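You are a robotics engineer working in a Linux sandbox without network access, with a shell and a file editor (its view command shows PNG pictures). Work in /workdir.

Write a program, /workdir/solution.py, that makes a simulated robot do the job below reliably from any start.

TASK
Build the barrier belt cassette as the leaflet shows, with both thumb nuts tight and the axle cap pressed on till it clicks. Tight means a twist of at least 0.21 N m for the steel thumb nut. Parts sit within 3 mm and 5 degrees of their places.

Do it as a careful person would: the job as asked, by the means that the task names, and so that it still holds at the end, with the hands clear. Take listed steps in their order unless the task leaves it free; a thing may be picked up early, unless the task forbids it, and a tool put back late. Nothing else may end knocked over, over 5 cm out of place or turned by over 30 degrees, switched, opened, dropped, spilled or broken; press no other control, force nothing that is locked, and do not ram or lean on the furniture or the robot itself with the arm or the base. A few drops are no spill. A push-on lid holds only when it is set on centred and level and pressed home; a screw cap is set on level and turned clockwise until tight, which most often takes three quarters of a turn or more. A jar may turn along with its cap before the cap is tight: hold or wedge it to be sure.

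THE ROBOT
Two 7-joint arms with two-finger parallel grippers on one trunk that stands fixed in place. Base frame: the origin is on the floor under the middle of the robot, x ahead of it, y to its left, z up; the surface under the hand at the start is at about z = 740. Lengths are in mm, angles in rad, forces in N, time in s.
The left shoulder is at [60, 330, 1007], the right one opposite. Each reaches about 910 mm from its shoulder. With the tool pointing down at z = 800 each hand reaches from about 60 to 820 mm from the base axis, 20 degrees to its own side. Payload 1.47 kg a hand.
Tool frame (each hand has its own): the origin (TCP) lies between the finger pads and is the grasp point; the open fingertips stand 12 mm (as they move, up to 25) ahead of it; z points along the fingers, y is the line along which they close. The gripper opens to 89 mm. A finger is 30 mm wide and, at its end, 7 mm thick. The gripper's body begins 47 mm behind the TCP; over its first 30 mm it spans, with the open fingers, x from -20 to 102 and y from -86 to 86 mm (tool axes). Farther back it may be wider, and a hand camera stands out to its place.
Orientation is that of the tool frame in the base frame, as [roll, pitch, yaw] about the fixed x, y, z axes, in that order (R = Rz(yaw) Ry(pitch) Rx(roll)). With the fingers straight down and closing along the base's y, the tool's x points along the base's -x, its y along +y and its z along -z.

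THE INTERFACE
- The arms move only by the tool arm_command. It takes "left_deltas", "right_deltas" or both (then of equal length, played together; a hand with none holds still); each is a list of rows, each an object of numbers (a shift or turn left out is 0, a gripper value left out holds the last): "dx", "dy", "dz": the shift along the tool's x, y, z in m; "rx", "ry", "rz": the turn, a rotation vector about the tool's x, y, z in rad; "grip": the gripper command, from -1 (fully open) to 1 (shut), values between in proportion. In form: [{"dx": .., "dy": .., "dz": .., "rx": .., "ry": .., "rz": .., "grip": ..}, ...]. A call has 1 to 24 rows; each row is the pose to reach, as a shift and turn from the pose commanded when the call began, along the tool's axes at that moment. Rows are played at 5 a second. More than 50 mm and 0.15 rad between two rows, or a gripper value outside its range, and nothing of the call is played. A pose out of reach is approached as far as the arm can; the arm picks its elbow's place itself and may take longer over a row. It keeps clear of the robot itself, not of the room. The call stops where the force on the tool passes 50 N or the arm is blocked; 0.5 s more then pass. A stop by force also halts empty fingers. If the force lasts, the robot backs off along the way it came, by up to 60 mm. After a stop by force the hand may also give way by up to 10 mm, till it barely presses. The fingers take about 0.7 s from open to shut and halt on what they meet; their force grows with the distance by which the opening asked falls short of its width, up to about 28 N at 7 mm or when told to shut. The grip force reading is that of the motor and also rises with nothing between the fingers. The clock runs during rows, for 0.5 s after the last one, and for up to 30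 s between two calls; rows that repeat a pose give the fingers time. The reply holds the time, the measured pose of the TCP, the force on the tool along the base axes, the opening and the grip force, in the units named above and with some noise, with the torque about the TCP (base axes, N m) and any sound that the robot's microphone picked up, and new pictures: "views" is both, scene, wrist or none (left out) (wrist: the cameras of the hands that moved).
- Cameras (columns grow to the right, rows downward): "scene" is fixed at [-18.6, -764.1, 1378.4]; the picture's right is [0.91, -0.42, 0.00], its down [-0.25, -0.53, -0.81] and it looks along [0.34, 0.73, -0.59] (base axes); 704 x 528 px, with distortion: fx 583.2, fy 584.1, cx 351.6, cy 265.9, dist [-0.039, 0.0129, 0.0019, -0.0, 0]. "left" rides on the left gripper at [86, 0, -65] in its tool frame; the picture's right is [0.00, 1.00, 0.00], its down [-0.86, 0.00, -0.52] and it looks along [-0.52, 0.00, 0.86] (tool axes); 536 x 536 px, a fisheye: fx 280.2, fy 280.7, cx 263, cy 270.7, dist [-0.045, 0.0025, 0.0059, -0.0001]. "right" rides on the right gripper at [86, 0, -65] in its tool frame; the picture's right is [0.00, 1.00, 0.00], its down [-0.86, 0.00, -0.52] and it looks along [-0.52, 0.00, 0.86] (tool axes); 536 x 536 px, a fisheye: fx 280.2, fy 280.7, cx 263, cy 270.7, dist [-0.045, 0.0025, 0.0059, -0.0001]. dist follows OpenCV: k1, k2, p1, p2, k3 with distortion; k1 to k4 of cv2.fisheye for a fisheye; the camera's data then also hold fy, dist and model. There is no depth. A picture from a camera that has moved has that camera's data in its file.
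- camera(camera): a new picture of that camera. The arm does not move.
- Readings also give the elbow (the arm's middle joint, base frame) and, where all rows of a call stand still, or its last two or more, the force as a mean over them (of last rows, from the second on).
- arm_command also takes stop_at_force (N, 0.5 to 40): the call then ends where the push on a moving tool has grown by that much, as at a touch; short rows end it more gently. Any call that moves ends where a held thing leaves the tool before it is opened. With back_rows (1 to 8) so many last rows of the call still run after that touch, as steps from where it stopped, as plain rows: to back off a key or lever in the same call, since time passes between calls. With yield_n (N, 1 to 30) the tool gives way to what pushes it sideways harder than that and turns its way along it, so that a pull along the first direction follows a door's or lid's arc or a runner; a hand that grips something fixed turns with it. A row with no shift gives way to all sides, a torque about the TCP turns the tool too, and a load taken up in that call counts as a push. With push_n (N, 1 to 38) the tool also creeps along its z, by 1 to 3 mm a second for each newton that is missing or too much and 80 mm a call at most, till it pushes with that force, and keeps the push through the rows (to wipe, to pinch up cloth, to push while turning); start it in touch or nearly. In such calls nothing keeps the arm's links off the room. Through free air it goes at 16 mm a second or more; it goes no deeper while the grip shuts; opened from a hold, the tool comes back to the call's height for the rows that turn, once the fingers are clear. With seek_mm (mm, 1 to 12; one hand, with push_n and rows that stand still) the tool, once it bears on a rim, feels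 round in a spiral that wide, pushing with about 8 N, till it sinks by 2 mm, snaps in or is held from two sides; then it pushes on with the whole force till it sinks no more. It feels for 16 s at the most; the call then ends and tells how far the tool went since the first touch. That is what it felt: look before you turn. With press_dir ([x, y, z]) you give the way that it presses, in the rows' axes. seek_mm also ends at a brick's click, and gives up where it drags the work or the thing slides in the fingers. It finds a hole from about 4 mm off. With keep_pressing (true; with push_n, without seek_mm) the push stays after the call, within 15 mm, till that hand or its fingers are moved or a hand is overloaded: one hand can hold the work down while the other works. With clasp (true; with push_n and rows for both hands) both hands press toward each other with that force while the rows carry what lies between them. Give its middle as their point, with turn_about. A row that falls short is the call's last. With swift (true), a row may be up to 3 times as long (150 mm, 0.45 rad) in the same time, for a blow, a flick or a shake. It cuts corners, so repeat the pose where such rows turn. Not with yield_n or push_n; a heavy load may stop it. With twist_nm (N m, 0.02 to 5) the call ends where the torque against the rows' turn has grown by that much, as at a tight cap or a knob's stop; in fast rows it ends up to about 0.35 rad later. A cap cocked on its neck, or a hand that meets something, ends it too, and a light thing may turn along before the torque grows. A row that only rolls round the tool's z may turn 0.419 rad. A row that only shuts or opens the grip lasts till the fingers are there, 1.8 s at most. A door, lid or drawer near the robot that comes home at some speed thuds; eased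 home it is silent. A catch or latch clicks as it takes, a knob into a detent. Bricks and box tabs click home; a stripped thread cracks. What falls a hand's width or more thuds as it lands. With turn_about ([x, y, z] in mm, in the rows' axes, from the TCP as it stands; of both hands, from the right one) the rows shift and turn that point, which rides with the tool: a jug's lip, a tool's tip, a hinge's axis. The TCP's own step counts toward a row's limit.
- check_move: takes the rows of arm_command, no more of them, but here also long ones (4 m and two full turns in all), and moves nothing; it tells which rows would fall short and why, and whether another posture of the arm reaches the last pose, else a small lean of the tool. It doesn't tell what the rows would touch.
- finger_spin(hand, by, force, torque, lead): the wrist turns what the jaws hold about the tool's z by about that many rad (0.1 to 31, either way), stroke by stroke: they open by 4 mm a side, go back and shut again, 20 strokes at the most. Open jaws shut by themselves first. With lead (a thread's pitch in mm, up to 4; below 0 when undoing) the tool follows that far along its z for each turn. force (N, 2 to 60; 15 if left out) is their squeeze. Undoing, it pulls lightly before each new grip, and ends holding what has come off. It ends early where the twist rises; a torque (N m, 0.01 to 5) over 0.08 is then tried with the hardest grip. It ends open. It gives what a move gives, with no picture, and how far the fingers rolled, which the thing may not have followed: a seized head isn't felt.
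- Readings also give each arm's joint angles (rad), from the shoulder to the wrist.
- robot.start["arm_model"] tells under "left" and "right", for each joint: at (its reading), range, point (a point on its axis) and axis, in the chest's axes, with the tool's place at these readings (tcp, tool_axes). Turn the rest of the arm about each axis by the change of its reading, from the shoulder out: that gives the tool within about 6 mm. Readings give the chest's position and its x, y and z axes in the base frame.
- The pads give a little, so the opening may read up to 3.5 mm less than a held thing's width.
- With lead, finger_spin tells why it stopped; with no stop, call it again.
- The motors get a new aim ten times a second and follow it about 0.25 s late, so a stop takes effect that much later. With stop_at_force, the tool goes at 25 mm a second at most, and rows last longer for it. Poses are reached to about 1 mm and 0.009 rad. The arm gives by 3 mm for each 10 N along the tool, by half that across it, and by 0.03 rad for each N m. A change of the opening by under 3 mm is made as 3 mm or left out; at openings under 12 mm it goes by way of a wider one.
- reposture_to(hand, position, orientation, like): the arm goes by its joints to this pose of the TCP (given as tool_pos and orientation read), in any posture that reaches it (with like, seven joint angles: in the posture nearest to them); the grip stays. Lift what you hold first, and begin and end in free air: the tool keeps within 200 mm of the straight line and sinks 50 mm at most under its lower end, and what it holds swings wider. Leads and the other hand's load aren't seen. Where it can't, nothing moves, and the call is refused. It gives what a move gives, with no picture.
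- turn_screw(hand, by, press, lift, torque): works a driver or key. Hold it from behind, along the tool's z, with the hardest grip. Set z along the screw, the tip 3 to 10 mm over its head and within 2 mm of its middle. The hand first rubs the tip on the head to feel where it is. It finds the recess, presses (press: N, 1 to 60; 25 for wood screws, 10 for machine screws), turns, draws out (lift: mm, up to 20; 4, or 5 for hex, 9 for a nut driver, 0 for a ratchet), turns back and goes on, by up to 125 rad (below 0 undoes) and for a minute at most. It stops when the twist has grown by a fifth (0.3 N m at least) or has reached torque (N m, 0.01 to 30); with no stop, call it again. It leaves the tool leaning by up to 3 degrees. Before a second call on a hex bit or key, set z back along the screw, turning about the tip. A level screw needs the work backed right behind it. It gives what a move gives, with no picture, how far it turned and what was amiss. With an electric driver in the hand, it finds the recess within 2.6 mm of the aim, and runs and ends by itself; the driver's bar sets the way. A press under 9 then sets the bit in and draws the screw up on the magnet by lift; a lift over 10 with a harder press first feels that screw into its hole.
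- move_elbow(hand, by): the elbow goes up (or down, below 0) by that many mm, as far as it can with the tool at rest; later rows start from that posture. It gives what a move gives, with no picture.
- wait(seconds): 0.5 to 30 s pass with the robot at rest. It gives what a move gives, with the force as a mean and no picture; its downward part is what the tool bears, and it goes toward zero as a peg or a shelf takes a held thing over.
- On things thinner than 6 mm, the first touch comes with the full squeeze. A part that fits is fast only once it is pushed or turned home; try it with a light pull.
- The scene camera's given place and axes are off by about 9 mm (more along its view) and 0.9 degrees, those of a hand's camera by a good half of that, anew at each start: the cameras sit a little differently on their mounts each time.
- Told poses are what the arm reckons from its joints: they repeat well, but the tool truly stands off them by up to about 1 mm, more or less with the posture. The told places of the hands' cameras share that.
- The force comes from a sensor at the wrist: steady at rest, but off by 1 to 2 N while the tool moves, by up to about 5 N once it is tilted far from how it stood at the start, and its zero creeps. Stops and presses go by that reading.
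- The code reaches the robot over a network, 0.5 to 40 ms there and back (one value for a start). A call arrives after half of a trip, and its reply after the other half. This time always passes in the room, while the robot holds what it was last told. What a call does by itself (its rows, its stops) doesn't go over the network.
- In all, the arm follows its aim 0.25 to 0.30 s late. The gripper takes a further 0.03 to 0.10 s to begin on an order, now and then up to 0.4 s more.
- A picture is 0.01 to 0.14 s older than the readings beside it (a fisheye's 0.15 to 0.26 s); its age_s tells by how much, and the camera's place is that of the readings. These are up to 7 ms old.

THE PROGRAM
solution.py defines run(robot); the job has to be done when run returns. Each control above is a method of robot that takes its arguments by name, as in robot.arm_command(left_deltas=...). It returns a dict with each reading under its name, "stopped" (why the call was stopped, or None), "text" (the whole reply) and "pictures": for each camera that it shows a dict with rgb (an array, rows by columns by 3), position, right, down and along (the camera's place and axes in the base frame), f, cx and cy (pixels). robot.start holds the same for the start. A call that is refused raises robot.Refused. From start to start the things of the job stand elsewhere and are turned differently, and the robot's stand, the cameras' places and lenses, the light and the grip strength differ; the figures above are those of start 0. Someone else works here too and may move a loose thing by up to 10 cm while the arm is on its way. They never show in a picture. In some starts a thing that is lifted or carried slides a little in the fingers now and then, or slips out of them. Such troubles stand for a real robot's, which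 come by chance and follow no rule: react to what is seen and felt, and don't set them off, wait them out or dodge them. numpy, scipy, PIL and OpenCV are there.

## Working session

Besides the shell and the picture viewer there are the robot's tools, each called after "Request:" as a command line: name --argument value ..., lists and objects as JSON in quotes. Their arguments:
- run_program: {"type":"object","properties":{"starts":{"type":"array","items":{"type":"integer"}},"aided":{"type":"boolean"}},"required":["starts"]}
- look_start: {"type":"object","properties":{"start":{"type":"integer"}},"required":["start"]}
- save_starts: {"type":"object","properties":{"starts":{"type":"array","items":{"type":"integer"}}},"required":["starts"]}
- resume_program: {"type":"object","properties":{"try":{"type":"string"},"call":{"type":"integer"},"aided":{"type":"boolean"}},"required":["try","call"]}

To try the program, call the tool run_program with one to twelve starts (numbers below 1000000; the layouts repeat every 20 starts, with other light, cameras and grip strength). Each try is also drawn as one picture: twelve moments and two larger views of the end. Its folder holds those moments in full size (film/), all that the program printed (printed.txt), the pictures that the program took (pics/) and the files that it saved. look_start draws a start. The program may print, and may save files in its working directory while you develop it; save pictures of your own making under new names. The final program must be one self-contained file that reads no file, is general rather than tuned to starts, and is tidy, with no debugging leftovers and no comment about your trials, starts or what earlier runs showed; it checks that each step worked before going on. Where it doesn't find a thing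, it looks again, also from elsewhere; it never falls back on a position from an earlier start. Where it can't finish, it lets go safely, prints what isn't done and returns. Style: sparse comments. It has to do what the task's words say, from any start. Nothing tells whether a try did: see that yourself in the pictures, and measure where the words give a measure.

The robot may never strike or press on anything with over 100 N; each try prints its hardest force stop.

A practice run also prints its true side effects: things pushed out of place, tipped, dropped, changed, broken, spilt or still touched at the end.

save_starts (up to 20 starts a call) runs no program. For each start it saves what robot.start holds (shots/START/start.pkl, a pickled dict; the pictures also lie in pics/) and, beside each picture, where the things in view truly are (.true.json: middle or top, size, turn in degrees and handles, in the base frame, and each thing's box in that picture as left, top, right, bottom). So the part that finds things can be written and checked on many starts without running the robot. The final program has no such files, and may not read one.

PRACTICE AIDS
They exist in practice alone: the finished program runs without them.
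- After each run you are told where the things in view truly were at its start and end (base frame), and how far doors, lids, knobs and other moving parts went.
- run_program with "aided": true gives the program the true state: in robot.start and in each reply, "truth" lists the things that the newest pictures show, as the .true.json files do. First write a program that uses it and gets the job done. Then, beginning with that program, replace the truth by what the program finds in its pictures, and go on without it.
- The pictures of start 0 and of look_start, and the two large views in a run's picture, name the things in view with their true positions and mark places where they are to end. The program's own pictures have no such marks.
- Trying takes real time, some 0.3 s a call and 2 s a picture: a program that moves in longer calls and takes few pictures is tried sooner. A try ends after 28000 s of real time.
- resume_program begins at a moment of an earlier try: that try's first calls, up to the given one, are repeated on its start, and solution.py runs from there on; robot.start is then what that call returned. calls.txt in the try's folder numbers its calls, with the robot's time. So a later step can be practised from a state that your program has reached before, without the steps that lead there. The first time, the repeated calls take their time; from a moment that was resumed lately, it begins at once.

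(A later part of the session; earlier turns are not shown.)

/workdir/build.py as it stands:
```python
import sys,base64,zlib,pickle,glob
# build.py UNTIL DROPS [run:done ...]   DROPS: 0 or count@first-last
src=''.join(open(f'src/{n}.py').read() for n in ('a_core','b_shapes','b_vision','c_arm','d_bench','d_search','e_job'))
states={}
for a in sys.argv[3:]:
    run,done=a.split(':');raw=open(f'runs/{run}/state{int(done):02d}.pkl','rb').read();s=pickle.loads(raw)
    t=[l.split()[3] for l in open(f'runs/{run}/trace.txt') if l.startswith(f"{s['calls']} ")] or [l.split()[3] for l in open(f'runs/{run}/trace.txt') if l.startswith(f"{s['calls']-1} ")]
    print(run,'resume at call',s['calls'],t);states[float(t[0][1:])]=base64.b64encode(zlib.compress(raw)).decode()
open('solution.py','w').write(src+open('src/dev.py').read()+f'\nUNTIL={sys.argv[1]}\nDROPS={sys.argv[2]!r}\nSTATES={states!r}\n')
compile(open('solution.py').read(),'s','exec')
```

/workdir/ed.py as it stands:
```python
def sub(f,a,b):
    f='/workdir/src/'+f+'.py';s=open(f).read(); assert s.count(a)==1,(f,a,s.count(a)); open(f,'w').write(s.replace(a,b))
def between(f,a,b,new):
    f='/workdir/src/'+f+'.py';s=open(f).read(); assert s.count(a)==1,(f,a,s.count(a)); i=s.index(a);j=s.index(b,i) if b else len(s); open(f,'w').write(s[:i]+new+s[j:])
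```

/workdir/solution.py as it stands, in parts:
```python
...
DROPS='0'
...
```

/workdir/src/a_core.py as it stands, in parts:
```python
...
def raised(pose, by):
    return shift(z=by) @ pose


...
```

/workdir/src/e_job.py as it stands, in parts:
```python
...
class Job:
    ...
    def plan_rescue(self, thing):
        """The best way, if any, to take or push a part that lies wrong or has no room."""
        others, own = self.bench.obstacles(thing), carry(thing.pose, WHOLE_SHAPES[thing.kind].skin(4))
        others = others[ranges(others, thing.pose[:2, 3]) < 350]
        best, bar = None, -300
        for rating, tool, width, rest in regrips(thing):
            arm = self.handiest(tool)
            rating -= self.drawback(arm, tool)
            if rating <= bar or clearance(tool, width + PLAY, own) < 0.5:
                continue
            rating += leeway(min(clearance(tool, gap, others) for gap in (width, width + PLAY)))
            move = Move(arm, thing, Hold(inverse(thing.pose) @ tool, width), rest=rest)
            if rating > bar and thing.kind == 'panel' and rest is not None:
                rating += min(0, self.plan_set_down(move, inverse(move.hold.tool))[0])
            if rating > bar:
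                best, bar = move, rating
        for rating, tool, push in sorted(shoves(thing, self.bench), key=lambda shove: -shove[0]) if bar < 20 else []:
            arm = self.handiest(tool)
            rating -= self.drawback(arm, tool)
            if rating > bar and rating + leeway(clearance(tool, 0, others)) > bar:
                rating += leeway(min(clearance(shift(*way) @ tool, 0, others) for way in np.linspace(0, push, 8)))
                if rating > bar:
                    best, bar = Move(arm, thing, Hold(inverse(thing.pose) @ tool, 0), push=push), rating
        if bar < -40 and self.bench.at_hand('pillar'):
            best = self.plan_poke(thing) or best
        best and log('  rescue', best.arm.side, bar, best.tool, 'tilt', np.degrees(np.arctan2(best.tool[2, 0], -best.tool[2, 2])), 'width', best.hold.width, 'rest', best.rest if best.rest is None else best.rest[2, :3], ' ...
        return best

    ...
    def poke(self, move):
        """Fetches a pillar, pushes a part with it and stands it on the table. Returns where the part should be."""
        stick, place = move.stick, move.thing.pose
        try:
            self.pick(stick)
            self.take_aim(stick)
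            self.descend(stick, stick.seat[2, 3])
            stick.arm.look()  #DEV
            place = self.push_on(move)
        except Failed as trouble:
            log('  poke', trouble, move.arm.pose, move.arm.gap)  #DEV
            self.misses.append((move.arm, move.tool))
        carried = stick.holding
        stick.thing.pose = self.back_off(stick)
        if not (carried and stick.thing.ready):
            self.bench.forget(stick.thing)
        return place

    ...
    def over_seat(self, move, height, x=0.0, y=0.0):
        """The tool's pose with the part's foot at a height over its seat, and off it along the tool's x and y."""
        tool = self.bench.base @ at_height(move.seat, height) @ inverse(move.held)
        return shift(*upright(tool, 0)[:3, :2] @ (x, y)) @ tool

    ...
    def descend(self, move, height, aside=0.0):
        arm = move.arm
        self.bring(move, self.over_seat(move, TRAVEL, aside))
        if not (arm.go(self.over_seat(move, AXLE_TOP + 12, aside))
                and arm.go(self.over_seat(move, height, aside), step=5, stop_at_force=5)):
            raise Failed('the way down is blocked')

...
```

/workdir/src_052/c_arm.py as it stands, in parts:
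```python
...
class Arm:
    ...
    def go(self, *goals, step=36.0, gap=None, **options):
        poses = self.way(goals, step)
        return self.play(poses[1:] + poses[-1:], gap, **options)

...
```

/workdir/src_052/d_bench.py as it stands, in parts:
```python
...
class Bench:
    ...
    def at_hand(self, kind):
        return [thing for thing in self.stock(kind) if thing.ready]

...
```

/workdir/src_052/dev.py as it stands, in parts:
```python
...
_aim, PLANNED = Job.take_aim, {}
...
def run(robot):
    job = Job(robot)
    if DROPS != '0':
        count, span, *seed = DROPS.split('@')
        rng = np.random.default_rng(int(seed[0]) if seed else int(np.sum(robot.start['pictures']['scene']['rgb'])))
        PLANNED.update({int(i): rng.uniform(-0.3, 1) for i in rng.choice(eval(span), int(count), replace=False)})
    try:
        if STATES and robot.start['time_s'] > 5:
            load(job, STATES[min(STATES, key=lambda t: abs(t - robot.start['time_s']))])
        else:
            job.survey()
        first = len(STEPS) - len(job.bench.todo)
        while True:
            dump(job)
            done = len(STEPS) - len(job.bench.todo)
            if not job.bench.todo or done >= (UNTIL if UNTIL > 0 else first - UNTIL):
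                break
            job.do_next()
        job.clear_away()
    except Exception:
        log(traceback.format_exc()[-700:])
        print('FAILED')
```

```bash
cd /workdir && cp final_v4.py solution.py; cat runs/053_start327/printed.txt; cut -c1-200 runs/053_start327/log.txt
```

```text
[85]   base (400.4 107.0 -0.1 @88.3) 0.68 (400.4 107.0 -0.1 @88.3)
[85]   seated (-0.8 0.5 -4.7 @-0.9) 0.62 0.00
[85]   seated (-0.2 -0.7 -5.0 @0.6) 0.78 0.00
[85]   seated (-0.9 0.6 -3.4 @-0.2) 0.75 0.00
[85]   seated (0.9 -0.2 0.1 @0.6) 0.75 0.00
[99]   base (400.3 107.4 -0.2 @88.2) 0.82 (400.3 107.4 -0.2 @88.2)
[99]   found pad [423.42 132.63  18.75] up [-0. -0.  1.] 1.06 [ 0.99  0.99  1.    1.    4.    1.   11.76  1.  ]
[99]   rescue left -20.74 (431.1 140.2 40.6 @44.7) tilt 60.00 width 21.66 rest [-0. -0.  1.] push None room -0.48
[99] 0 pad None left (423.4 132.6 12.0 @-165.3) 155.60
[104]   TROUBLE the way to it is blocked (430.8 140.4 106.5 @44.9) 29.70 [0.4 1.  0.7]
[123]   base (400.8 108.5 -0.3 @88.5) 0.76 (400.8 108.5 -0.3 @88.5)
[123]   seated (0.5 -0.1 2.0 @0.3) 0.84 0.00
[123]   seated (-0.9 0.0 -4.1 @-0.1) 0.78 0.00
[123]   seated (-1.2 -0.7 -2.3 @-0.7) 0.89 0.00
[123]   seated (0.6 -0.1 -3.4 @0.4) 0.64 0.00
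[123]   seated (-1.1 -0.0 -0.9 @-0.5) 0.76 0.00
[123]   seated (0.4 -0.4 -1.1 @0.0) 0.69 0.00
[123]   seated (0.2 0.3 0.1 @-0.4) 0.75 0.00
[123]   seated (0.7 -0.5 -4.8 @-0.0) 0.65 0.00
[123]   found pad [423.39 133.51  18.75] up [-0.  0.  1.] 1.06 [ 0.99  0.91  1.    1.    4.    1.   12.43  1.  ]
[123]   poke? left (20.5 -6.5 17.3 @-11.6) [41.14 12.53  0.  ] 0.00
[123]   room 19.68
[123]   rescue left -75.86 (407.9 128.8 106.0 @76.9) tilt -0.00 width 0 rest [0. 0. 1.] push [41.14 12.53  0.  ] room 2.46
[123] 0 pad None left (423.4 133.5 12.0 @16.9) 216.80
[127]   follow (377.4 327.2 12.0 @60.0) 0.83 1.00
[130]   follow (377.5 327.5 12.0 @60.0) 0.94 1.00
[132]   gripped 15.60 [0.3 0.6 0. ]
[133]   bring 377,328,155 395,307,155 410,287,155 421,266,155 426,246,155 427,226,155 424,206,165 419,187,165
[136]   held [ 2.9  -0.33 -0.12  0.02  0.47  0.  ] [0.56]
[136]   slid [ 0.06 -0.33  7.97 -0.05 -0.05  0.  ] [0.69]
[136]   base (400.4 108.6 0.0 @88.6) 0.82 (400.4 108.6 0.1 @88.6)
[136]   bring 419,183,165 414,156,165 407,129,165
[140]   poke the way down is blocked (407.8 131.1 112.9 @77.0) 15.20
[142]   set down (480.0 420.0 0.0 @90.0) (479.7 422.5 88.7 @90.0)
[147]   touched 8.01 [-0.6  -0.4   0.11]
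[166]   base (400.7 108.6 -0.2 @88.5) 0.72 (400.7 108.6 -0.3 @88.5)
[166]   seated (0.5 -0.3 2.3 @-0.0) 0.72 0.00
[166]   seated (-0.8 -0.0 -3.6 @0.3) 0.44 0.00
[166]   seated (-0.6 -0.3 -0.6 @-0.3) 0.72 0.00
[166]   seated (0.7 0.7 -2.6 @0.5) 0.56 0.00
[166]   seated (-0.7 -0.1 -0.8 @-0.4) 0.53 0.00
[166]   seated (0.0 -0.5 -1.4 @0.2) 0.78 0.00
[166]   seated (-0.3 -0.8 -3.0 @-0.3) 0.78 0.00
[166]   seated (-0.0 0.3 0.2 @0.2) 0.47 0.00
[166]   found pad [423.56 133.5   18.75] up [-0. -0.  1.] 1.03 [ 0.96  0.95  1.    1.    4.    1.   12.29  1.  ]
[166]   poke? left (20.4 -6.8 17.3 @168.2) [41.2  12.32  0.  ] 10.00
[166]   room 50.00
[166]   rescue left -89.54 (408.0 128.9 106.0 @-103.4) tilt -0.00 width 0 rest [0. 0. 1.] push [41.2  12.32  0.  ] room 2.46
[166] 0 pad None left (423.6 133.5 12.0 @-163.4) 317.60
[170]   follow (479.3 422.2 -0.0 @90.0) 0.71 1.00
[173]   follow (479.6 422.4 -0.0 @90.0) 0.77 1.00
[175]   gripped 15.20 [0.4 0.2 0.2]
[176]   bring 480,422,70 484,403,70 487,384,70 490,365,70 493,346,70 496,327,70 498,308,100 501,289,100 503,270,100 504,252,100 506,234,100 508,199,100 509,166,100 508,136,100 505,108,100 504,96,100 5
[180]   held [-0.5   1.2   0.04  0.14 -0.06  0.  ] [0.69]
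[180]   slid [-0.82  1.08  0.69  0.07 -0.07  0.  ] [0.65]
[180]   base (400.7 108.5 -0.3 @88.5) 0.79 (400.7 108.5 -0.3 @88.5)
[180]   bring 384,30,164 391,-3,164 398,-2,164 401,22,164 404,46,165 406,73,165 408,101,165 408,129,165
[187]   pushed [31.94 10.1  -0.53] [0.4 2.3 0.2]
[192]   set down (480.0 420.0 0.0 @90.0) (481.2 419.9 88.7 @90.0)
[198]   touched -0.04 [-0.2 -0.3 -0.2]
[217]   base (400.6 107.8 0.0 @88.3) 0.72 (400.6 107.8 0.1 @88.3)
[217]   seated (-0.9 -0.8 -0.8 @0.1) 0.62 0.00
[217]   seated (-0.4 -0.5 -4.2 @0.6) 0.78 0.00
[217]   seated (-0.7 -0.8 -3.8 @-0.6) 0.94 0.00
[217]   seated (0.9 0.5 -4.0 @0.5) 0.78 0.00
[217]   seated (0.2 -0.7 0.8 @0.2) 0.86 0.00
[217]   seated (0.8 -1.0 -3.2 @0.6) 0.83 0.00
[217]   seated (0.0 -0.6 -4.2 @0.0) 0.83 0.00
[217]   seated (0.8 -0.2 -5.9 @0.3) 0.75 0.00
[217]   found pad [460.39 134.83  18.75] up [-0. -0.  1.] 1.06 [ 0.99  0.92  1.    1.    4.    1.   12.02  1.  ]
[217]   rescue left 62.84 (483.3 136.6 37.4 @-175.5) tilt -15.00 width 19.62 rest [0. 0. 1.] push None room 6.10
[217] 0 pad None left (460.4 134.8 12.0 @4.5) 439.40
[226]   gripped 20.00 [1.3 0.5 0.6]
[228]   set down (500.0 220.0 0.0 @34.5) (519.7 233.5 26.0 @-145.5)
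[233]   touched -0.09 [ 1.07  0.21 -0.59]
[253]   base (400.9 107.9 0.4 @88.2) 0.85 (400.9 107.9 0.5 @88.2)
[253]   seated (-0.9 0.6 1.4 @0.2) 0.71 0.00
[253]   seated (0.5 -0.0 -0.0 @0.5) 0.44 0.00
[253]   seated (-0.1 0.5 0.3 @-0.4) 0.93 0.00
[253]   seated (-1.0 -1.0 -5.2 @-0.0) 0.89 0.00
[253]   found pad [501.1  220.57   6.75] up [-0. -0.  1.] 1.07 [ 0.99  0.98  1.    1.    4.    1.   -0.11  1.  ]
[253]   room 16.68
[253] 0 pad [-25.   0.] left (501.1 220.6 0.0 @31.8) 520.70
[257]   follow (501.2 220.4 0.0 @31.9) 1.00 1.00
[260]   follow (500.6 220.4 -0.1 @32.0) 1.00 1.00
[262]   gripped 23.10 [0.4 0.6 0. ]
[263]   bring 501,221,138 499,186,138 497,152,138 495,120,138 493,88,138 489,60,126 486,33,126 481,12,126 476,-9,126 463,-36,126 447,-46,126 428,-40,126 418,-31,126 407,-21,126 395,-6,126 383,9,136 37
[266]   held [-0.17  0.85  0.03 -0.01 -0.09 -0.05] [1.]
[266]   base (400.7 108.0 0.2 @88.1) 0.74 (400.7 108.0 0.1 @88.1)
[266]   bring 359,44,165 379,62,165 398,81,165
[274]   seat [-0.14  0.11  0.03  0.07 -0.12  0.01] [0.74]
[277]   tap 0 0 3.60 11.39 -0.00 F [ 0.05 -0.21 -0.51]
[282]   base (400.7 107.7 0.3 @88.1) 0.84 (400.7 107.7 0.4 @88.1)
[282]   seated (0.4 -0.0 0.0 @-0.1) 0.79 1.00
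[282]   room 30.77
[282] 1 pad [25.  0.] right (544.9 -41.0 0.0 @63.7) 571.00
[288]   follow (545.1 -40.1 0.0 @63.9) 1.00 1.00
[291]   follow (544.9 -39.5 0.0 @64.2) 1.00 1.00
[293]   gripped 23.10 [-0.2  0.1  0.1]
[294]   bring 545,-40,41 520,-36,41 494,-32,41 470,-28,41 445,-24,41 423,-19,54 401,-14,63 383,-9,67 364,-3,110 335,11,136 315,28,136 305,47,136 303,69,136 311,93,136 324,119,137 343,146,137 353,160,1
[297]   held [-0.02 -0.2   0.02 -0.   -0.06  0.08] [0.83]
[297]   base (400.5 107.5 0.1 @87.9) 0.78 (400.5 107.5 0.1 @87.9)
[297]   bring 364,174,165 382,155,165 400,135,165
[305]   seat [ 0.24  0.2   0.36 -0.07  0.13 -0.02] [0.69]
[308]   tap 0 0 3.60 11.56 -0.03 F [-0.14  0.34 -1.06]
[313]   base (400.6 107.6 0.1 @87.8) 0.69 (400.7 107.5 0.1 @87.9)
[313]   seated (-0.2 0.2 -0.2 @0.0) 0.91 1.00
```

View /workdir/runs/053_start327/film.png

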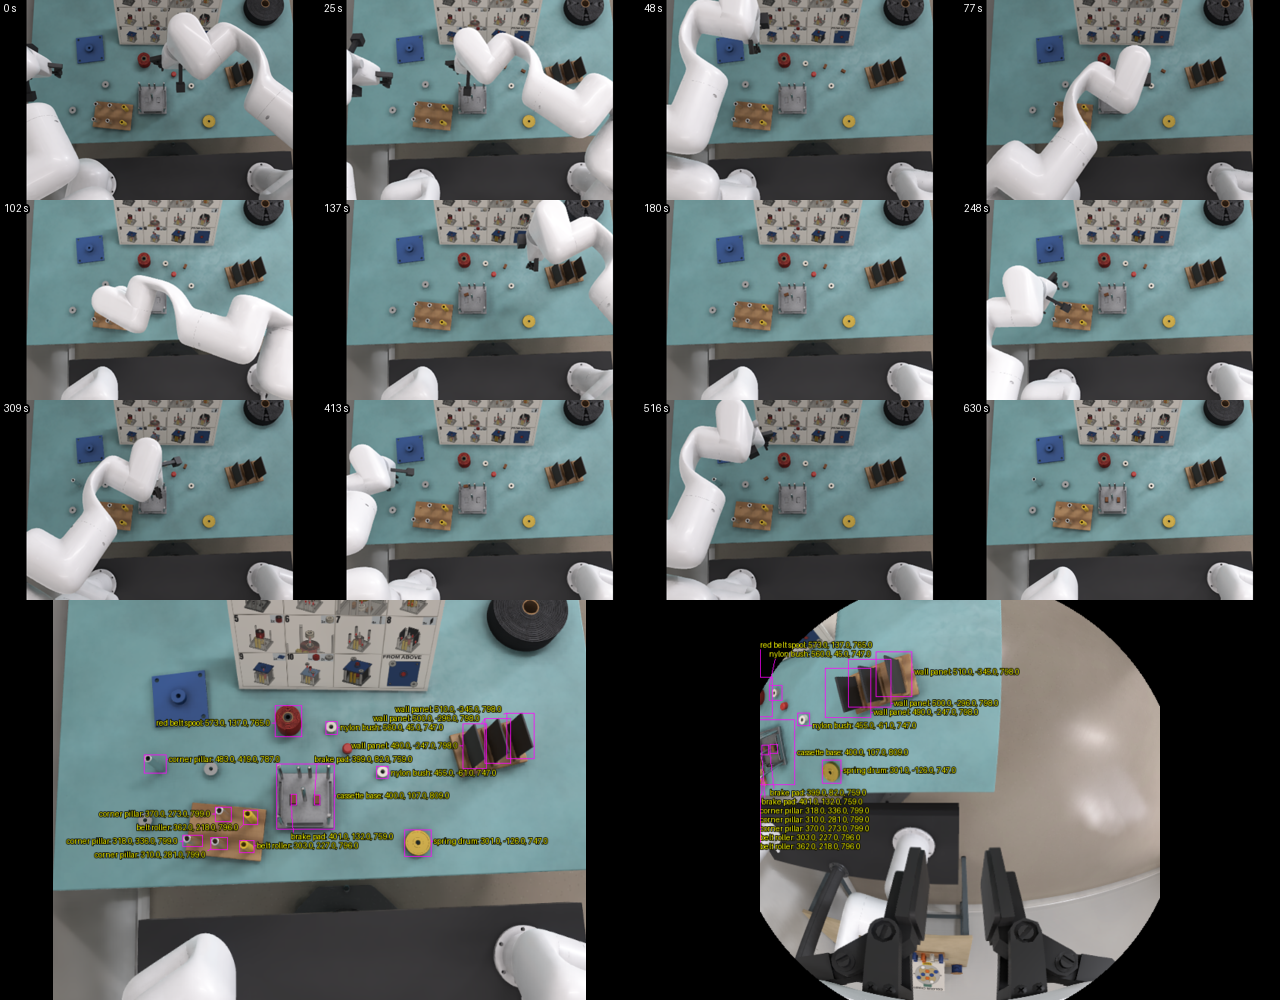

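```bash
cd /workdir; cmp solution.py final_v4.py && echo same; sed -n '/^10[0-4] /p;/^13[2-9] /p;/^14[0-8] /p;/^18[0-9] /p' runs/053_start327/trace.txt | cut -c1-150; ls runs/053_start327/pics | grep -v json | tr '\n' ' '; cat t70.py
```

```text
same
100 right reposture_to t179.8 [ 389.4 -455.1  400.6] gap 88.9 F [0.2 0.  0.1] T [-0.02  0.03  0.  ] [-0.37 -0.39  0.    1.93  0.    1.61 -0.36] E [   
101 left reposture_to t182.1 [430.5 140.  259.6] gap 88.9 F [ 0.5  0.9 -0.5] T [-0.11  0.07  0.  ] [ 0.46 -0.2   0.02  2.15  0.01  1.18 -1.89] E [  55
102 left arm_command t183.4 [431.4 140.7 260.4] gap 29.7 F [ 0.3  0.5 -0.2] T [-0.07  0.03  0.  ] [ 0.45 -0.19  0.02  2.15  0.    1.19 -1.89] E [  55.
103 left arm_command t186.4 [431.1 140.2 260.4] gap 29.7 F [0.9 0.6 0.6] T [0.   0.01 0.01] [ 0.23  0.29 -0.21  1.8   0.76  1.87 -2.44] E [ 191.  310.
104 left arm_command t193.5 [430.8 140.4 106.5] gap 29.7 F [0.4 1.  0.7] T [-0.02  0.03 -0.01] [ 0.25  0.53 -0.2   1.9   0.78  1.62 -2.68] E [ 249.  2
132 left arm_command t258.3 [377.1 327.5 100.8] gap 15.6 F [0.3 0.6 0. ] T [-0.12  0.01  0.02] [ 0.06 -0.3  -0.06  2.75 -0.02  0.7  -2.08] E [  24.  3
133 left arm_command t259.7 [377.  327.6 131.3] gap 15.2 F [ 0.2  0.6 -0.5] T [-0.09  0.01  0.01] [ 0.06 -0.38 -0.06  2.71 -0.03  0.81 -2.07] E [   1.
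134 left arm_command t262.7 [419.1 185.9 253.1] gap 15.2 F [ 0.4  0.5 -0.3] T [-0.07  0.05  0.01] [ 0.1  -0.3   0.25  2.27  0.08  1.17 -1.35] E [  19.
135 left arm_command t263.4 [419.1 186.3 253.1] gap 15.2 F [ 0.3  0.7 -0.4] T [-0.11  0.04  0.  ] [ 0.1  -0.3   0.25  2.27  0.08  1.17 -1.35] E [  19.
136 left camera t263.4 [419.1 186.3 253.1] gap 15.2 F [ 0.3  0.7 -0.4] T [-0.11  0.04  0.  ] [ 0.1  -0.3   0.25  2.27  0.08  1.17 -1.35] E [  19.  321
137 left arm_command t265.0 [407.5 131.  253.5] gap 15.2 F [ 0.1  0.7 -0.5] T [-0.09  0.01  0.02] [ 0.17 -0.26  0.32  2.22  0.08  1.17 -1.34] E [  30.
138 left arm_command t265.9 [407.3 131.4 238.5] gap 15.2 F [ 0.3  0.5 -0.3] T [-0.08  0.03  0.01] [ 0.17 -0.25  0.32  2.25  0.08  1.13 -1.34] E [  33.
139 left arm_command t271.3 [407.5 131.1 120.9] gap 15.2 F [ 0.3  0.6 -0.3] T [-0.08  0.04  0.02] [ 0.17 -0.07  0.35  2.45  0.03  0.76 -1.29] E [  85.
140 left arm_command t272.6 [407.8 131.1 112.9] gap 15.2 F [-0.1  0.7  0.8] T [-0.05  0.    0.01] [ 0.17 -0.05  0.35  2.46  0.02  0.74 -1.29] E [  91.
141 left arm_command t277.9 [407.7 131.  229.6] gap 15.2 F [ 0.4  0.5 -0.3] T [-0.08  0.04  0.01] [ 0.19 -0.24  0.31  2.27  0.07  1.1  -1.34] E [  36.
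142 left arm_command t279.7 [407.7 131.1 253.9] gap 15.2 F [ 0.4  0.5 -0.4] T [-0.07  0.05  0.  ] [ 0.19 -0.26  0.3   2.22  0.08  1.17 -1.34] E [  31.
143 left arm_command t282.7 [479.1 422.8 260. ] gap 15.2 F [ 0.6  0.6 -0.6] T [-0.09  0.09  0.01] [-0.11 -0.16 -0.1   2.12 -0.03  1.18 -1.76] E [  65.
144 left arm_command t283.4 [479.  422.7 259.8] gap 15.2 F [ 0.5  0.6 -0.5] T [-0.1   0.07  0.01] [-0.11 -0.16 -0.1   2.12 -0.03  1.18 -1.76] E [  65.
145 left camera t283.4 [479.  422.7 259.8] gap 15.2 F [ 0.5  0.6 -0.5] T [-0.1   0.07  0.01] [-0.11 -0.16 -0.1   2.12 -0.03  1.18 -1.76] E [  65.  336
146 left arm_command t290.6 [478.7 422.6 102.8] gap 15.2 F [ 0.3  0.5 -0.2] T [-0.08  0.04  0.01] [-0.1   0.06 -0.11  2.37 -0.    0.72 -1.78] E [ 128.
147 left arm_command t292.4 [478.9 422.8  96.7] gap 15.2 F [ 0.4  0.6 -0.1] T [-0.1   0.07  0.01] [-0.1   0.07 -0.11  2.37 -0.    0.7  -1.78] E [ 132.
148 left arm_command t293.2 [479.  422.8  96.7] gap 15.2 F [0.3 0.5 0.2] T [-0.09  0.08  0.02] [-0.1   0.07 -0.11  2.37  0.    0.7  -1.78] E [ 132.  3
180 left camera t373.0 [383.   30.4 251.3] gap 15.2 F [ 0.6  0.2 -0.6] T [-0.03  0.08  0.01] [ 0.45 -0.11  0.29  2.09  0.02  1.16  1.84] E [  69.  309
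181 left arm_command t375.7 [407.1 129.3 252.2] gap 15.2 F [ 0.3  0.3 -0.7] T [-0.04  0.04  0.  ] [ 0.34 -0.24  0.18  2.22  0.04  1.17  1.83] E [  37.
182 left arm_command t376.7 [407.4 128.7 237.7] gap 15.2 F [ 0.4  0.3 -0.5] T [-0.04  0.05  0.01] [ 0.33 -0.23  0.18  2.25  0.04  1.13  1.83] E [  41.
183 left arm_command t382.8 [407.1 129.3 120.3] gap 15.2 F [ 0.5  0.  -0.5] T [-0.01  0.09  0.01] [ 0.33 -0.06  0.2   2.44  0.01  0.76  1.85] E [  88.
184 left arm_command t384.2 [407.1 129.2 105.5] gap 15.2 F [ 0.6  0.1 -0.5] T [-0.01  0.09  0.01] [ 0.32 -0.03  0.2   2.46  0.    0.72  1.87] E [  97.
185 left arm_command t384.9 [407.2 129.2 105.8] gap 15.2 F [ 0.6  0.2 -0.5] T [-0.03  0.08  0.  ] [ 0.32 -0.03  0.2   2.46  0.    0.72  1.87] E [  97.
186 left camera t384.9 [407.2 129.2 105.8] gap 15.2 F [ 0.6  0.2 -0.5] T [-0.03  0.08  0.  ] [ 0.32 -0.03  0.2   2.46  0.    0.72  1.87] E [  97.  307
187 left arm_command t389.4 [438.9 139.3 105.2] gap 15.2 F [0.4 2.3 0.2] T [-0.2   0.14 -0.1 ] [ 0.29  0.04  0.17  2.37 -0.02  0.74  1.82] E [ 119.  3
188 left arm_command t390.2 [438.7 139.3 105.2] gap 15.2 F [ 1.1  2.8 -1.9] T [-0.05  0.22 -0.1 ] [ 0.29  0.04  0.17  2.38 -0.02  0.73  1.83] E [ 118.
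189 left camera t390.2 [438.7 139.3 105.2] gap 15.2 F [ 1.1  2.8 -1.9] T [-0.05  0.22 -0.1 ] [ 0.29  0.04  0.17  2.38 -0.02  0.73  1.83] E [ 118.  303
095_right.png 098_right.png 102_right.png 105_right.png 111_right.png 115_right.png 118_right.png 122_right.png 131_left.png 140_left.png 143_left.png 146_left.png 150_left.png 155_left.png 158_left.png 165_left.png 175_left.png 180_left.png 188_left.png 192_left.png 195_left.png 198_left.png 203_left.png 206_left.png 214_left.png 220_left.png 224_left.png 231_left.png 236_left.png 244_left.png 247_left.png 251_left.png 254_left.png 262_left.png 269_left.png 274_left.png 283_left.png 286_left.png 290_left.png 293_left.png 297_left.png 300_left.png 307_left.png 315_left.png 323_left.png 330_right.png 333_right.png 339_right.png 348_right.png 356_right.png # t70.py run:pic,pic ... : whole pictures in a sheet
import sys,glob,cv2,numpy as np
ims=[]
for a in sys.argv[2:]:
    r,ns=a.split(':')
    for n in ns.split(','):
        f=glob.glob(f'runs/*_start{r}/pics/{int(n):03d}_*.png')[-1];c=cv2.resize(cv2.imread(f)[40:480,48:488],(380,380),interpolation=cv2.INTER_AREA);cv2.putText(c,f'{r}:{n}',(5,20),0,.6,(0,0,255),2);ims.append(c)
while len(ims)%4: ims.append(ims[0]*0)
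cv2.imwrite(f'v/{sys.argv[1]}.png',np.vstack([np.hstack(ims[i:i+4]) for i in range(0,len(ims),4)]))
```

```bash
cd /workdir && cat > p.py <<'EOF'
from ed import *
sub('e_job', '''            self.descend(stick, stick.seat[2, 3])
''', '''            self.descend(stick, stick.seat[2, 3] + 25)
            if not stick.arm.go(self.over_seat(stick, stick.seat[2, 3]), step=2, stop_at_force=3):
                stick.arm.go(raised(stick.arm.aim, 3.5))
''')
sub('e_job', '''        if bar < -40 and self.bench.at_hand('pillar'):''', '''        if bar < -40 and np.ptp(own[:, 2]) < 26 and self.bench.at_hand('pillar'):''')
sub('dev', '''        count, span, *seed = DROPS.split('@')
        rng = np.random.default_rng(int(seed[0]) if seed else int(np.sum(robot.start['pictures']['scene']['rgb'])))
        PLANNED.update({int(i): rng.uniform(-0.3, 1) for i''', '''        count, span, seed, low, high = DROPS.split('@')
        rng = np.random.default_rng(int(seed) + int(10 * robot.start['time_s']))
        PLANNED.update({int(i): rng.uniform(float(low), float(high)) for i''')
EOF
python3 p.py; ls runs/051_start31*/state0[0-3].pkl; python3 build.py 3 '3@[0,1,2]@1@0.85@0.97' 051_start316:0 051_start318:0 051_start319:0
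```

```text
runs/051_start313/state00.pkl
runs/051_start313/state01.pkl
runs/051_start313/state02.pkl
runs/051_start313/state03.pkl
runs/051_start316/state00.pkl
runs/051_start316/state01.pkl
runs/051_start316/state02.pkl
runs/051_start316/state03.pkl
runs/051_start318/state00.pkl
runs/051_start318/state01.pkl
runs/051_start318/state02.pkl
runs/051_start318/state03.pkl
runs/051_start319/state00.pkl
runs/051_start319/state01.pkl
runs/051_start319/state02.pkl
runs/051_start319/state03.pkl
051_start316 resume at call 51 ['t69.9']
051_start318 resume at call 51 ['t74.4']
051_start319 resume at call 51 ['t73.4']
```

Request:
resume_program --try "051_start316" --call 51

```text
start 316: the program ran to its end; ended at 1087 s after 527 calls; force stops 0; side effects: none; picture: runs/054_start316/film.png
truly, at the start (base frame, mm): cassette base middle [380.0, -125.0, 809.0], turned -103.0 degrees; nylon bush middle [247.0, -323.0, 747.0], turned 11.0 degrees; nylon bush middle [522.0, -65.0, 747.0], turned 20.0 degrees; spring drum middle [505.0, -276.0, 747.0], turned -70.0 degrees; red belt spool middle [256.0, -516.0, 765.0], turned 147.0 degrees; brake pad middle [259.0, -425.0, 747.0], turned 120.0 degrees; brake pad middle [400.0, -517.0, 747.0], turned 25.0 degrees; corner pillar middle [266.0, 198.0, 799.0], turned -72.0 degrees; corner pillar middle [283.0, 146.0, 799.0], turned -72.0 degrees; corner pillar middle [323.0, 217.0, 799.0], turned -72.0 degrees; corner pillar middle [340.0, 164.0, 799.0], turned -72.0 degrees; belt roller middle [299.0, 94.0, 796.0], turned -72.0 degrees; belt roller middle [356.0, 112.0, 796.0], turned -72.0 degrees; wall panel middle [367.0, -254.0, 798.0], turned -8.0 degrees; wall panel middle [360.0, -303.0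, 798.0], turned -8.0 degrees; wall panel middle [354.0, -353.0, 798.0], turned -8.0 degrees
truly, at the end (base frame, mm): cassette base middle [380.0, -125.0, 809.0], turned -103.0 degrees; nylon bush middle [247.0, -323.0, 747.0], turned 11.0 degrees; nylon bush middle [380.0, -125.0, 759.0], turned -170.0 degrees; spring drum middle [505.0, -276.0, 747.0], turned -70.0 degrees; red belt spool middle [256.0, -516.0, 765.0], turned 147.0 degrees; brake pad middle [385.0, -101.0, 759.0], turned 77.0 degrees; brake pad middle [374.0, -149.0, 759.0], turned 77.0 degrees; corner pillar middle [266.0, 198.0, 799.0], turned -72.0 degrees; corner pillar middle [283.0, 146.0, 799.0], turned -72.0 degrees; corner pillar middle [323.0, 217.0, 799.0], turned -72.0 degrees; corner pillar middle [420.0, 20.0, 787.0], turned -74.0 degrees; belt roller middle [299.0, 94.0, 796.0], turned -72.0 degrees; belt roller middle [356.0, 112.0, 796.0], turned -72.0 degrees; wall panel middle [366.0, -257.0, 798.0], turned -8.0 degrees; wall panel middle [360.0, -303.0, 798.0], turned -8.0 degrees; wall panel middle [354.0, -353.0, 798.0], turned -8.0 degrees
```

Request:
resume_program --try "051_start318" --call 51

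```text
start 318: the program ran to its end; ended at 377 s after 168 calls; force stops 0; side effects: none; picture: runs/055_start318/film.png
truly, at the start (base frame, mm): cassette base middle [516.0, -51.0, 809.0], turned 82.0 degrees; nylon bush middle [301.0, 16.0, 747.0], turned -177.0 degrees; nylon bush middle [363.0, 36.0, 747.0], turned 118.0 degrees; spring drum middle [300.0, -92.0, 747.0], turned 76.0 degrees; red belt spool middle [544.0, -426.0, 765.0], turned 52.0 degrees; brake pad middle [473.0, 116.0, 747.0], turned -77.0 degrees; brake pad middle [378.0, -83.0, 747.0], turned 78.0 degrees; corner pillar middle [314.0, 313.0, 799.0], turned -85.0 degrees; corner pillar middle [318.0, 258.0, 799.0], turned -85.0 degrees; corner pillar middle [374.0, 318.0, 799.0], turned -85.0 degrees; corner pillar middle [378.0, 263.0, 799.0], turned -85.0 degrees; belt roller middle [323.0, 204.0, 796.0], turned -85.0 degrees; belt roller middle [382.0, 208.0, 796.0], turned -85.0 degrees; wall panel middle [485.0, -187.0, 798.0], turned 8.0 degrees; wall panel middle [492.0, -237.0, 798.0], turned 8.0 degrees; wall panel middle [499.0, -286.0, 798.0], turned 8.0 degrees
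truly, at the end (base frame, mm): cassette base middle [516.0, -51.0, 809.0], turned 82.0 degrees; nylon bush middle [516.0, -51.0, 759.0], turned 17.0 degrees; nylon bush middle [363.0, 36.0, 747.0], turned 118.0 degrees; spring drum middle [300.0, -92.0, 747.0], turned 76.0 degrees; red belt spool middle [544.0, -426.0, 765.0], turned 52.0 degrees; brake pad middle [520.0, -27.0, 759.0], turned -98.0 degrees; brake pad middle [512.0, -76.0, 759.0], turned 82.0 degrees; corner pillar middle [314.0, 313.0, 799.0], turned -85.0 degrees; corner pillar middle [318.0, 258.0, 799.0], turned -85.0 degrees; corner pillar middle [374.0, 318.0, 799.0], turned -85.0 degrees; corner pillar middle [378.0, 263.0, 799.0], turned -85.0 degrees; belt roller middle [323.0, 204.0, 796.0], turned -85.0 degrees; belt roller middle [382.0, 208.0, 796.0], turned -85.0 degrees; wall panel middle [485.0, -187.0, 798.0], turned 8.0 degrees; wall panel middle [492.0, -237.0, 798.0], turned 8.0 degrees; wall panel middle [499.0, -286.0, 798.0], turned 8.0 degrees
```

```bash
cd /workdir && cp final_v4.py solution.py; ls -d runs/05[4-9]*; for d in runs/05[45]_*; do echo == $d; cat $d/printed.txt; grep -v -E "seated|follow|bring|  base|seat \[|held|slid" $d/log.txt | cut -c1-170; done
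```

```text
runs/054_start316
runs/055_start318
== runs/054_start316
[51]   room 50.00
[51] 0 pad [25.  0.] right (399.6 -516.6 0.0 @25.5) 69.90
[62]   gripped 23.10 [0.  0.1 0.3]
[65]   DROP pad (407.1 -201.2 199.9 @-80.0) (68.0 43.0 199.9 @22.9)
[66]     > arm_command heard: thud
[67]   TROUBLE dropped (407.0 -201.2 199.8 @-80.0) 0.00 [-0.2 -0.1  0.1]
[100]   found pad [ 441.41 -440.79    5.71] up [-0.67 -0.74  0.  ] 1.07 [1.   0.99 1.   1.   4.   1.   0.64 1.  ]
[100]   rescue right 66.02 (426.9 -456.8 27.5 @-132.2) tilt 60.00 width 19.62 rest [-0. -0.  1.] push None room 20.01
[100] 0 pad None right (445.9 -435.8 5.7 @47.8) 150.50
[108]   gripped 20.10 [-0.2 -0.1  0.9]
[110]   set down (460.0 -480.0 0.0 @47.8) (474.6 -463.9 28.3 @-132.2)
[111]   TROUBLE it did not get to a free place (428.0 -456.6 241.6 @-132.5) 0.00 [0.7 0.5 0.7]
[143]   found pad [ 408.84 -246.61    7.85] up [ 0.97 -0.14  0.19] 0.61 [0.71 0.97 1.   1.   4.   0.   1.47 0.65]
[143]   rescue right -117.88 (419.7 -242.7 25.7 @-160.0) tilt -0.00 width 25.27 rest [-0.97 -0.18  0.19] push None room -1.62
[143] 0 pad None right (402.3 -245.7 6.6 @-10.0) 231.00
[150]   TROUBLE the fingers met something (419.0 -243.0 36.5 @-159.9) 33.70 [0.1 0.1 0.9]
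[184]   found pad [ 594.86 -175.91    9.81] up [ 0.29 -0.96  0.  ] 1.04 [0.97 0.95 1.   1.   4.   1.   1.18 1.  ]
[184]   rescue right 26.61 (591.8 -175.2 30.0 @-13.2) tilt -15.00 width 17.40 rest [-0.  1.  0.] push None room 5.75
[184] 0 pad None right (592.9 -169.4 9.8 @-23.8) 309.20
[192]   gripped 17.70 [0.2 0.  0.9]
[194]   set down (482.0 -426.5 9.8 @156.2) (483.0 -420.7 29.8 @166.8)
[200]   touched 0.20 [-0.27 -0.29 -0.76]
[220]   found pad [ 480.03 -420.79    9.81] up [-0.24  0.97  0.  ] 1.07 [1.   0.96 1.   1.   4.   1.   0.36 1.  ]
[220]   rescue right 80.56 (484.9 -440.2 30.8 @104.0) tilt -30.00 width 11.42 rest [-0. -0. -1.] push None room 50.00
[220] 0 pad None right (481.7 -427.3 9.8 @157.3) 390.10
[228]   gripped 12.10 [ 0.1 -0.1  1.1]
[230]   set down (480.0 -440.0 13.5 @-16.0) (485.7 -420.2 26.4 @74.0)
[235]   touched 0.13 [ 0.96  0.15 -0.74]
[255]   found pad [ 479.99 -439.87    6.75] up [0. 0. 1.] 1.07 [1.   0.99 1.   1.   4.   1.   0.14 1.  ]
[255]   room 50.00
[255] 0 pad [25.  0.] right (480.0 -439.9 0.0 @163.7) 467.30
[264]   gripped 23.10 [0.5 0.  1.1]
[279]   tap 0 0 3.60 11.38 -0.00 F [ 0.1   0.43 -0.2 ]
[284]   room 29.08
[284] 1 pad [-25.   0.] right (258.6 -425.2 0.0 @-59.8) 516.00
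[294]   gripped 23.10 [ 0.3 -0.1  0.9]
[297]   DROP pad (389.6 -100.0 201.1 @43.9) (-26.7 3.9 199.9 @147.1)
[298]     > arm_command heard: thud
[299]   TROUBLE dropped (388.6 -99.8 201.0 @43.9) 0.00 [0.5 0.1 0.8]
[318]   found pad [ 409.41 -114.07   18.75] up [-0.  0.  1.] 1.05 [ 0.98  0.98  1.    1.    4.    1.   12.57  1.  ]
[318]   rescue left -38.04 (419.7 -104.2 42.9 @43.9) tilt 60.00 width 20.48 rest [ 0. -0.  1.] push None room -0.58
[318] 1 pad None left (409.4 -114.1 12.0 @-1.1) 572.30
[323]   TROUBLE the way to it is blocked (420.4 -104.1 80.0 @43.8) 28.70 [ 1.2 -1.1  2.3]
[342]   found pad [ 409.78 -114.62   18.75] up [-0.  0.  1.] 1.07 [ 0.99  0.89  1.    1.    4.    1.   11.93  1.  ]
[342]   poke? left (-31.9 12.8 16.4 @162.0) [ 11.16 -20.11   0.  ] 10.00
[342]   room 16.80
[342]   rescue left -66.23 (399.9 -96.8 106.0 @59.0) tilt -0.00 width 0 rest [0. 0. 1.] push [ 11.16 -20.11   0.  ] room 13.02
[342] 1 pad None left (409.8 -114.6 12.0 @-1.0) 633.90
[351]   gripped 15.10 [ 0.5 -0.3  0.4]
[362]   pushed [ 11.29 -20.34  -0.49] [ 0.5 -0.4  0. ]
[367]   set down (420.0 20.0 0.0 @30.0) (419.8 20.2 88.9 @30.0)
[372]   touched 0.00 [-0.16 -0.32 -0.5 ]
[407]   found pad [ 408.97 -246.19    8.09] up [ 0.96 -0.13  0.24] 0.60 [0.7  0.98 1.   1.   4.   0.   1.48 0.64]
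[435]   found pad [ 328.09 -233.63    7.1 ] up [-1.    0.06  0.01] 0.65 [ 0.74  0.97  1.    1.    4.    0.   -1.72  0.67]
[435]   rescue right -108.28 (321.6 -226.4 29.9 @-48.3) tilt -0.00 width 24.68 rest [ 0.97 -0.26  0.01] push None room -0.23
[435] 1 pad None right (334.8 -234.0 7.0 @-3.1) 806.10
[442]   TROUBLE the fingers met something (321.4 -226.5 36.7 @-48.4) 32.80 [0.8 0.2 1.1]
[476]   found pad [ 420.25 -135.2    17.71] up [ 0.99 -0.11  0.  ] 1.01 [ 0.93  0.83  1.    1.    4.    1.   13.7   1.  ]
[476]   rescue right -99.66 (422.7 -135.5 43.7 @-6.3) tilt 45.00 width 19.62 rest [-1. -0.  0.] push None room -0.82
[476] 1 pad None right (413.5 -134.5 17.7 @-6.3) 889.00
[484]   gripped 20.10 [0.2 0.1 0.8]
[486]   set down (484.0 -414.6 5.7 @-126.3) (478.4 -422.1 31.3 @-126.3)
[492]   touched 0.10 [ 1.14  0.26 -0.7 ]
[512]   found pad [ 481.07 -419.31    6.75] up [0. 0. 1.] 1.07 [1.   0.99 1.   1.   4.   1.   0.31 1.  ]
[512]   room 39.73
[512] 1 pad [-25.   0.] right (481.1 -419.3 0.0 @54.2) 978.60
[521]   gripped 23.10 [0.6 0.4 1. ]
[537]   tap 0 0 3.60 11.38 -0.01 F [ 0.09  0.17 -0.49]
[542]   room 17.24
[542] 2 bush [0. 0.] right (521.8 -65.3 0.0 @90.0) 1031.80
[552]   gripped 22.80 [0.4 0.7 1.2]
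[555]   DROP bush (380.3 -124.6 192.8 @-88.0) (-0.5 -0.0 192.2 @15.1)
[556]     > arm_command heard: thud
[557]   TROUBLE dropped (380.3 -124.7 192.7 @-88.0) 0.00 [0.7 0.4 0.7]
== runs/055_start318
[51]   room 48.03
[51] 0 pad [25.  0.] left (473.4 115.5 0.0 @104.6) 74.40
[61]   gripped 23.10 [ 0.2  0.4 -0.2]
[63]   DROP pad (518.2 -24.0 198.6 @114.0) (28.0 2.4 198.6 @32.0)
[64]     > arm_command heard: thud
[65]   TROUBLE dropped (518.2 -23.9 198.6 @114.0) 0.00 [-0.4  0.4 -0.4]
[84]   found pad [486.77 -40.83  18.75] up [-0.  0.  1.] 1.07 [ 1.    0.98  1.    1.    4.    1.   11.31  1.  ]
[84]   rescue left 30.48 (478.7 -40.5 42.6 @-2.6) tilt -45.00 width 21.37 rest [ 0. -0.  1.] push None room 1.54
[84] 0 pad None left (486.8 -40.8 12.0 @12.4) 122.60
[93]   gripped 22.40 [ 0.1 -0.1 -0.1]
[95]   set down (440.0 100.0 0.0 @-167.6) (448.1 99.6 30.7 @177.4)
[101]   touched -0.86 [-0.56  0.09 -0.71]
[121]   found pad [441.21  99.88   6.75] up [-0.  0.  1.] 1.06 [ 0.98  0.99  1.    1.    4.    1.   -1.42  1.  ]
[121]   room 38.16
[121] 0 pad [25.  0.] left (441.2 99.9 0.0 @10.3) 219.00
[130]   gripped 23.10 [0.1 0.6 0.5]
[145]   tap 0 0 3.60 11.58 -0.06 F [ 0.11  0.2  -0.5 ]
[150]   room 25.94
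[150] 1 pad [-25.   0.] right (377.5 -83.1 0.0 @77.6) 270.50
[161]   gripped 23.10 [ 0.6 -0.1  0.1]
[163]   DROP pad (510.0 -78.5 200.0 @-130.9) (-27.8 2.8 199.8 @147.0)
[164]     > arm_command heard: thud
[165]   TROUBLE dropped (510.0 -78.5 200.0 @-130.9) 0.00 [ 0.3 -0.4 -0.1]
[184]   room 24.00
[184] 2 bush [0. 0.] right (299.6 15.3 0.0 @120.0) 320.80
[193]   gripped 23.80 [-0.4 -0.2  0.2]
[196]   DROP bush (515.7 -50.3 191.1 @-52.7) (-0.2 0.1 191.1 @-135.0)
[197]     > arm_command heard: thud
[198]   TROUBLE dropped (515.5 -50.7 191.3 @-52.7) 0.00 [ 0.  -0.6  0.1]
```

```bash
cd /workdir && cat lab4.py; cut -c1-30 runs/054_start316/views.txt | tr '\n' ' ' | cut -c1-3000; ls runs/054_start316/pics | grep png | tr '\n' ' '; grep -h "found pad" runs/0*/log.txt | awk '{print}' | sed -E 's/.*\] ([01]\.[0-9]+) (\[|0).*/\1/' | sort | uniq -c | tr '\n' ';'
```

```text
exec(open('/workdir/lab3.py').read())
exec(open('/workdir/src/e_job.py').read())
class Run(Lazy):
    def __init__(s,run):
        s.d=f'/workdir/runs/{run}';s.name=run;c=pickle.load(open(s.d+'/cal.pkl','rb'));s.arms={k:FakeArm(k) for k in ('left','right')}
        for k,a in s.arms.items(): a.mount,a.gain=c['mounts'][k]
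        s.files={int(os.path.basename(f).split('_')[0]):f for f in glob.glob(s.d+'/pics/*.png')};s.files.pop(0);s.nums=sorted(s.files);s.cache={}
        b=s.bench=Bench();b.base=c['base'];b.things=[Thing(*t) for t in c['things']];b.clutter=c['clutter'];b.table=c['table'];b.stands=stands_under(b.things)
        s.pos={n:np.subtract(json.load(open(s.files[n][:-4]+'.json'))['position'],(0,0,740)) for n in s.nums}
    def at(s,n,gap):
        s.arms[s.files[n][:-4].split('_')[-1]].gap=gap;s.cache.pop(n,None);return s[n]
    def job(s):
        class R: start={f'{k}_{n}':v for k in ('left','right') for n,v in (('tool_pos',[400,0,1000]),('orientation',[3.14,0,0]),('finger_gap',88))}
        j=Job(R);j.bench=b=s.bench;j.busy=j.arms[0]
        for arm in j.arms: arm.wall=np.percentile(arm.sign*CELLS[b.table&(CELLS[...,0]<400),1],99)
        return j
RUNS=[d.split('/')[-1] for d in sorted(glob.glob('/workdir/runs/039_*')+glob.glob('/workdir/runs/048_*'))]
(57, 'right', 32.8, [[-0.53318 (60, 'right', 32.8, [[-0.54058 (69, 'right', 0.0, [[-0.162336 (77, 'right', 88.7, [[-0.76958 (80, 'right', 88.7, [[0.489732 (83, 'right', 88.7, [[0.940732 (86, 'right', 88.7, [[-0.16543 (91, 'right', 88.7, [[-0.24469 (94, 'right', 88.7, [[0.915116 (97, 'right', 88.7, [[0.557851 (100, 'right', 88.7, [[-0.7209 (106, 'right', 27.5, [[0.33564 (113, 'right', 0.0, [[0.647080 (120, 'right', 88.4, [[-0.1870 (123, 'right', 88.4, [[0.93483 (126, 'right', 88.4, [[0.51909 (129, 'right', 88.4, [[-0.7547 (134, 'right', 88.4, [[-0.7083 (137, 'right', 88.4, [[0.57351 (140, 'right', 88.4, [[0.90644 (143, 'right', 88.4, [[-0.2553 (149, 'right', 33.7, [[0.93902 (152, 'right', 33.7, [[0.93902 (161, 'right', 88.7, [[-0.6955 (164, 'right', 88.7, [[0.58736 (167, 'right', 88.7, [[0.89647 (170, 'right', 88.7, [[-0.2775 (175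, 'right', 88.7, [[-0.7871 (178, 'right', 88.7, [[0.46956 (181, 'right', 88.7, [[0.94985 (184, 'right', 88.7, [[-0.1446 (190, 'right', 25.7, [[-0.9400 (198, 'right', 17.2, [[0.94146 (202, 'right', 17.2, [[0.94149 (211, 'right', 88.7, [[-0.2909 (214, 'right', 88.7, [[0.88790 (217, 'right', 88.7, [[0.60741 (220, 'right', 88.7, [[-0.6795 (226, 'right', 19.2, [[0.20815 (233, 'right', 12.1, [[-0.1351 (237, 'right', 12.1, [[-0.1351 (246, 'right', 88.7, [[-0.2669 (249, 'right', 88.7, [[0.90260 (252, 'right', 88.7, [[0.57679 (255, 'right', 88.7, [[-0.7005 (259, 'right', 33.7, [[0.94616 (262, 'right', 33.7, [[0.94595 (268, 'right', 23.1, [[-0.1622 (276, 'right', 23.1, [[-0.3069 (284, 'right', 28.7, [[-0.3153 (289, 'right', 32.8, [[-0.0396 (292, 'right', 32.8, [[-0.0583 (301, 'right', 0.0, [[-0.70580 (309, 'right', 88.7, [[-0.9087 (312, 'right', 88.7, [[0.26074 (315, 'right', 88.7, [[0.99647 (318, 'right', 88.7, [[0.08768 (325, 'left', 28.7, [[-0.35838 (333, 'left', 88.4, [[-0.98956 (336, 'left', 88.4, [[-0.03719 (339, 'left', 88.4, [[0.979464 (342, 'left', 88.4, [[0.376294 (346, 'left', 25.7, [[-0.86702 (349, 'left', 25.7, [[-0.86702 (355, 'left', 15.1, [[-0.44592 (361, 'left', 15.1, [[-0.51345 (364, 'left', 15.1, [[-0.51345 (370, 'left', 15.1, [[-0.86452 (374, 'left', 15.1, [[-0.86452 (382, 'left', 88.7, [[-0.99135 (385, 'left', 88.7, [[-0.04219 (388, 'left', 88.7, [[0.977399 (391, 'left', 88.7, [[0.374442 (398, 'right', 88.7, [[-0.6759 (401, 'right', 88.7, [[0.60422 (404, 'right', 88.7, [[0.88837 (407, 'right', 88.7, [[-0.2995 (412, 'right', 88.7, [[-0.3449 (415, 'right', 88.7, [[0.86229 (418, 'right', 88.7, [[0.64635 (421, 'right', 88.7, [[-0.6359 (426, 'right', 88.7, [[-0.7784 (429, 'right', 88.7, [[0.48362 (432, 'right', 88.7, [[0.94668 (435, 'right', 88.7, [[-0.1545 (441, 'right',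 32.5, [[-0.6640 (444, 'right', 32.8, [[-0.6640 (453, 'right', 88.7, [[-0.7605 (456, 'right', 88.7, [[0.51310 (459, 'right', 88.7, [[0.93554 (462, 'right', 88.7, [[-0.1861 (467, 'right', 88.7, [[-0.8490 (470, 'right', 88.7, [[0.36515 (473, 'right', 88.7, [[0.97986 (476, 'right', 88.7, [[-0.0242 (482, 'right', 28.1, [[-0.7061 (490, 'right', 20.1, [[0
063_left.png 071_right.png 075_right.png 087_right.png 096_right.png 100_right.png 103_right.png 107_right.png 113_right.png 117_right.png 120_right.png 124_right.png 132_right.png 140_right.png 148_right.png 151_right.png 155_right.png 158_right.png 164_right.png 167_right.png 171_right.png 174_right.png 182_right.png 185_right.png 195_right.png 198_right.png 201_right.png 204_right.png 210_right.png 213_right.png 216_right.png 220_right.png 227_right.png 236_right.png 240_right.png 250_right.png 253_right.png 256_right.png 260_right.png 266_right.png 274_right.png 279_right.png 288_right.png 292_right.png 295_right.png 298_right.png 302_right.png 305_right.png 312_right.png 320_right.png 329_right.png 334_right.png 337_right.png 347_right.png 355_right.png 358_right.png 361_right.png 365_right.png 373_left.png 381_left.png 384_left.png 387_left.png 391_left.png 395_left.png 398_left.png 405_left.png 411_left.png 414_left.png 420_left.png 425_left.png 433_left.png 436_left.png 439_left.png 442_left.png 450_right.png 453_right.png 456_right.png 459_right.png 464_right.png 467_right.png 470_right.png 473_right.png 479_right.png 482_right.png 485_right.png 488_right.png 495_right.png 498_right.png 507_right.png 510_right.png 513_right.png 516_right.png 521_right.png 525_right.png 528_right.png 531_right.png 537_right.png 546_right.png 550_right.png 559_right.png 562_right.png 565_right.png 569_right.png 573_right.png 576_right.png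 583_right.png 591_right.png 600_right.png 605_right.png 608_right.png 617_right.png 625_right.png 628_right.png 631_right.png 634_right.png       1 0.58;      2 0.60;      2 0.61;      1 0.65;      1 0.69;      1 0.80;      2 0.81;      1 0.82;      1 0.83;      1 0.84;      2 0.85;      1 0.87;      1 0.89;      3 0.92;      4 0.93;     10 0.94;      2 1.01;      1 1.02;      1 1.03;      1 1.04;      4 1.05;      8 1.06;     12 1.07;
```

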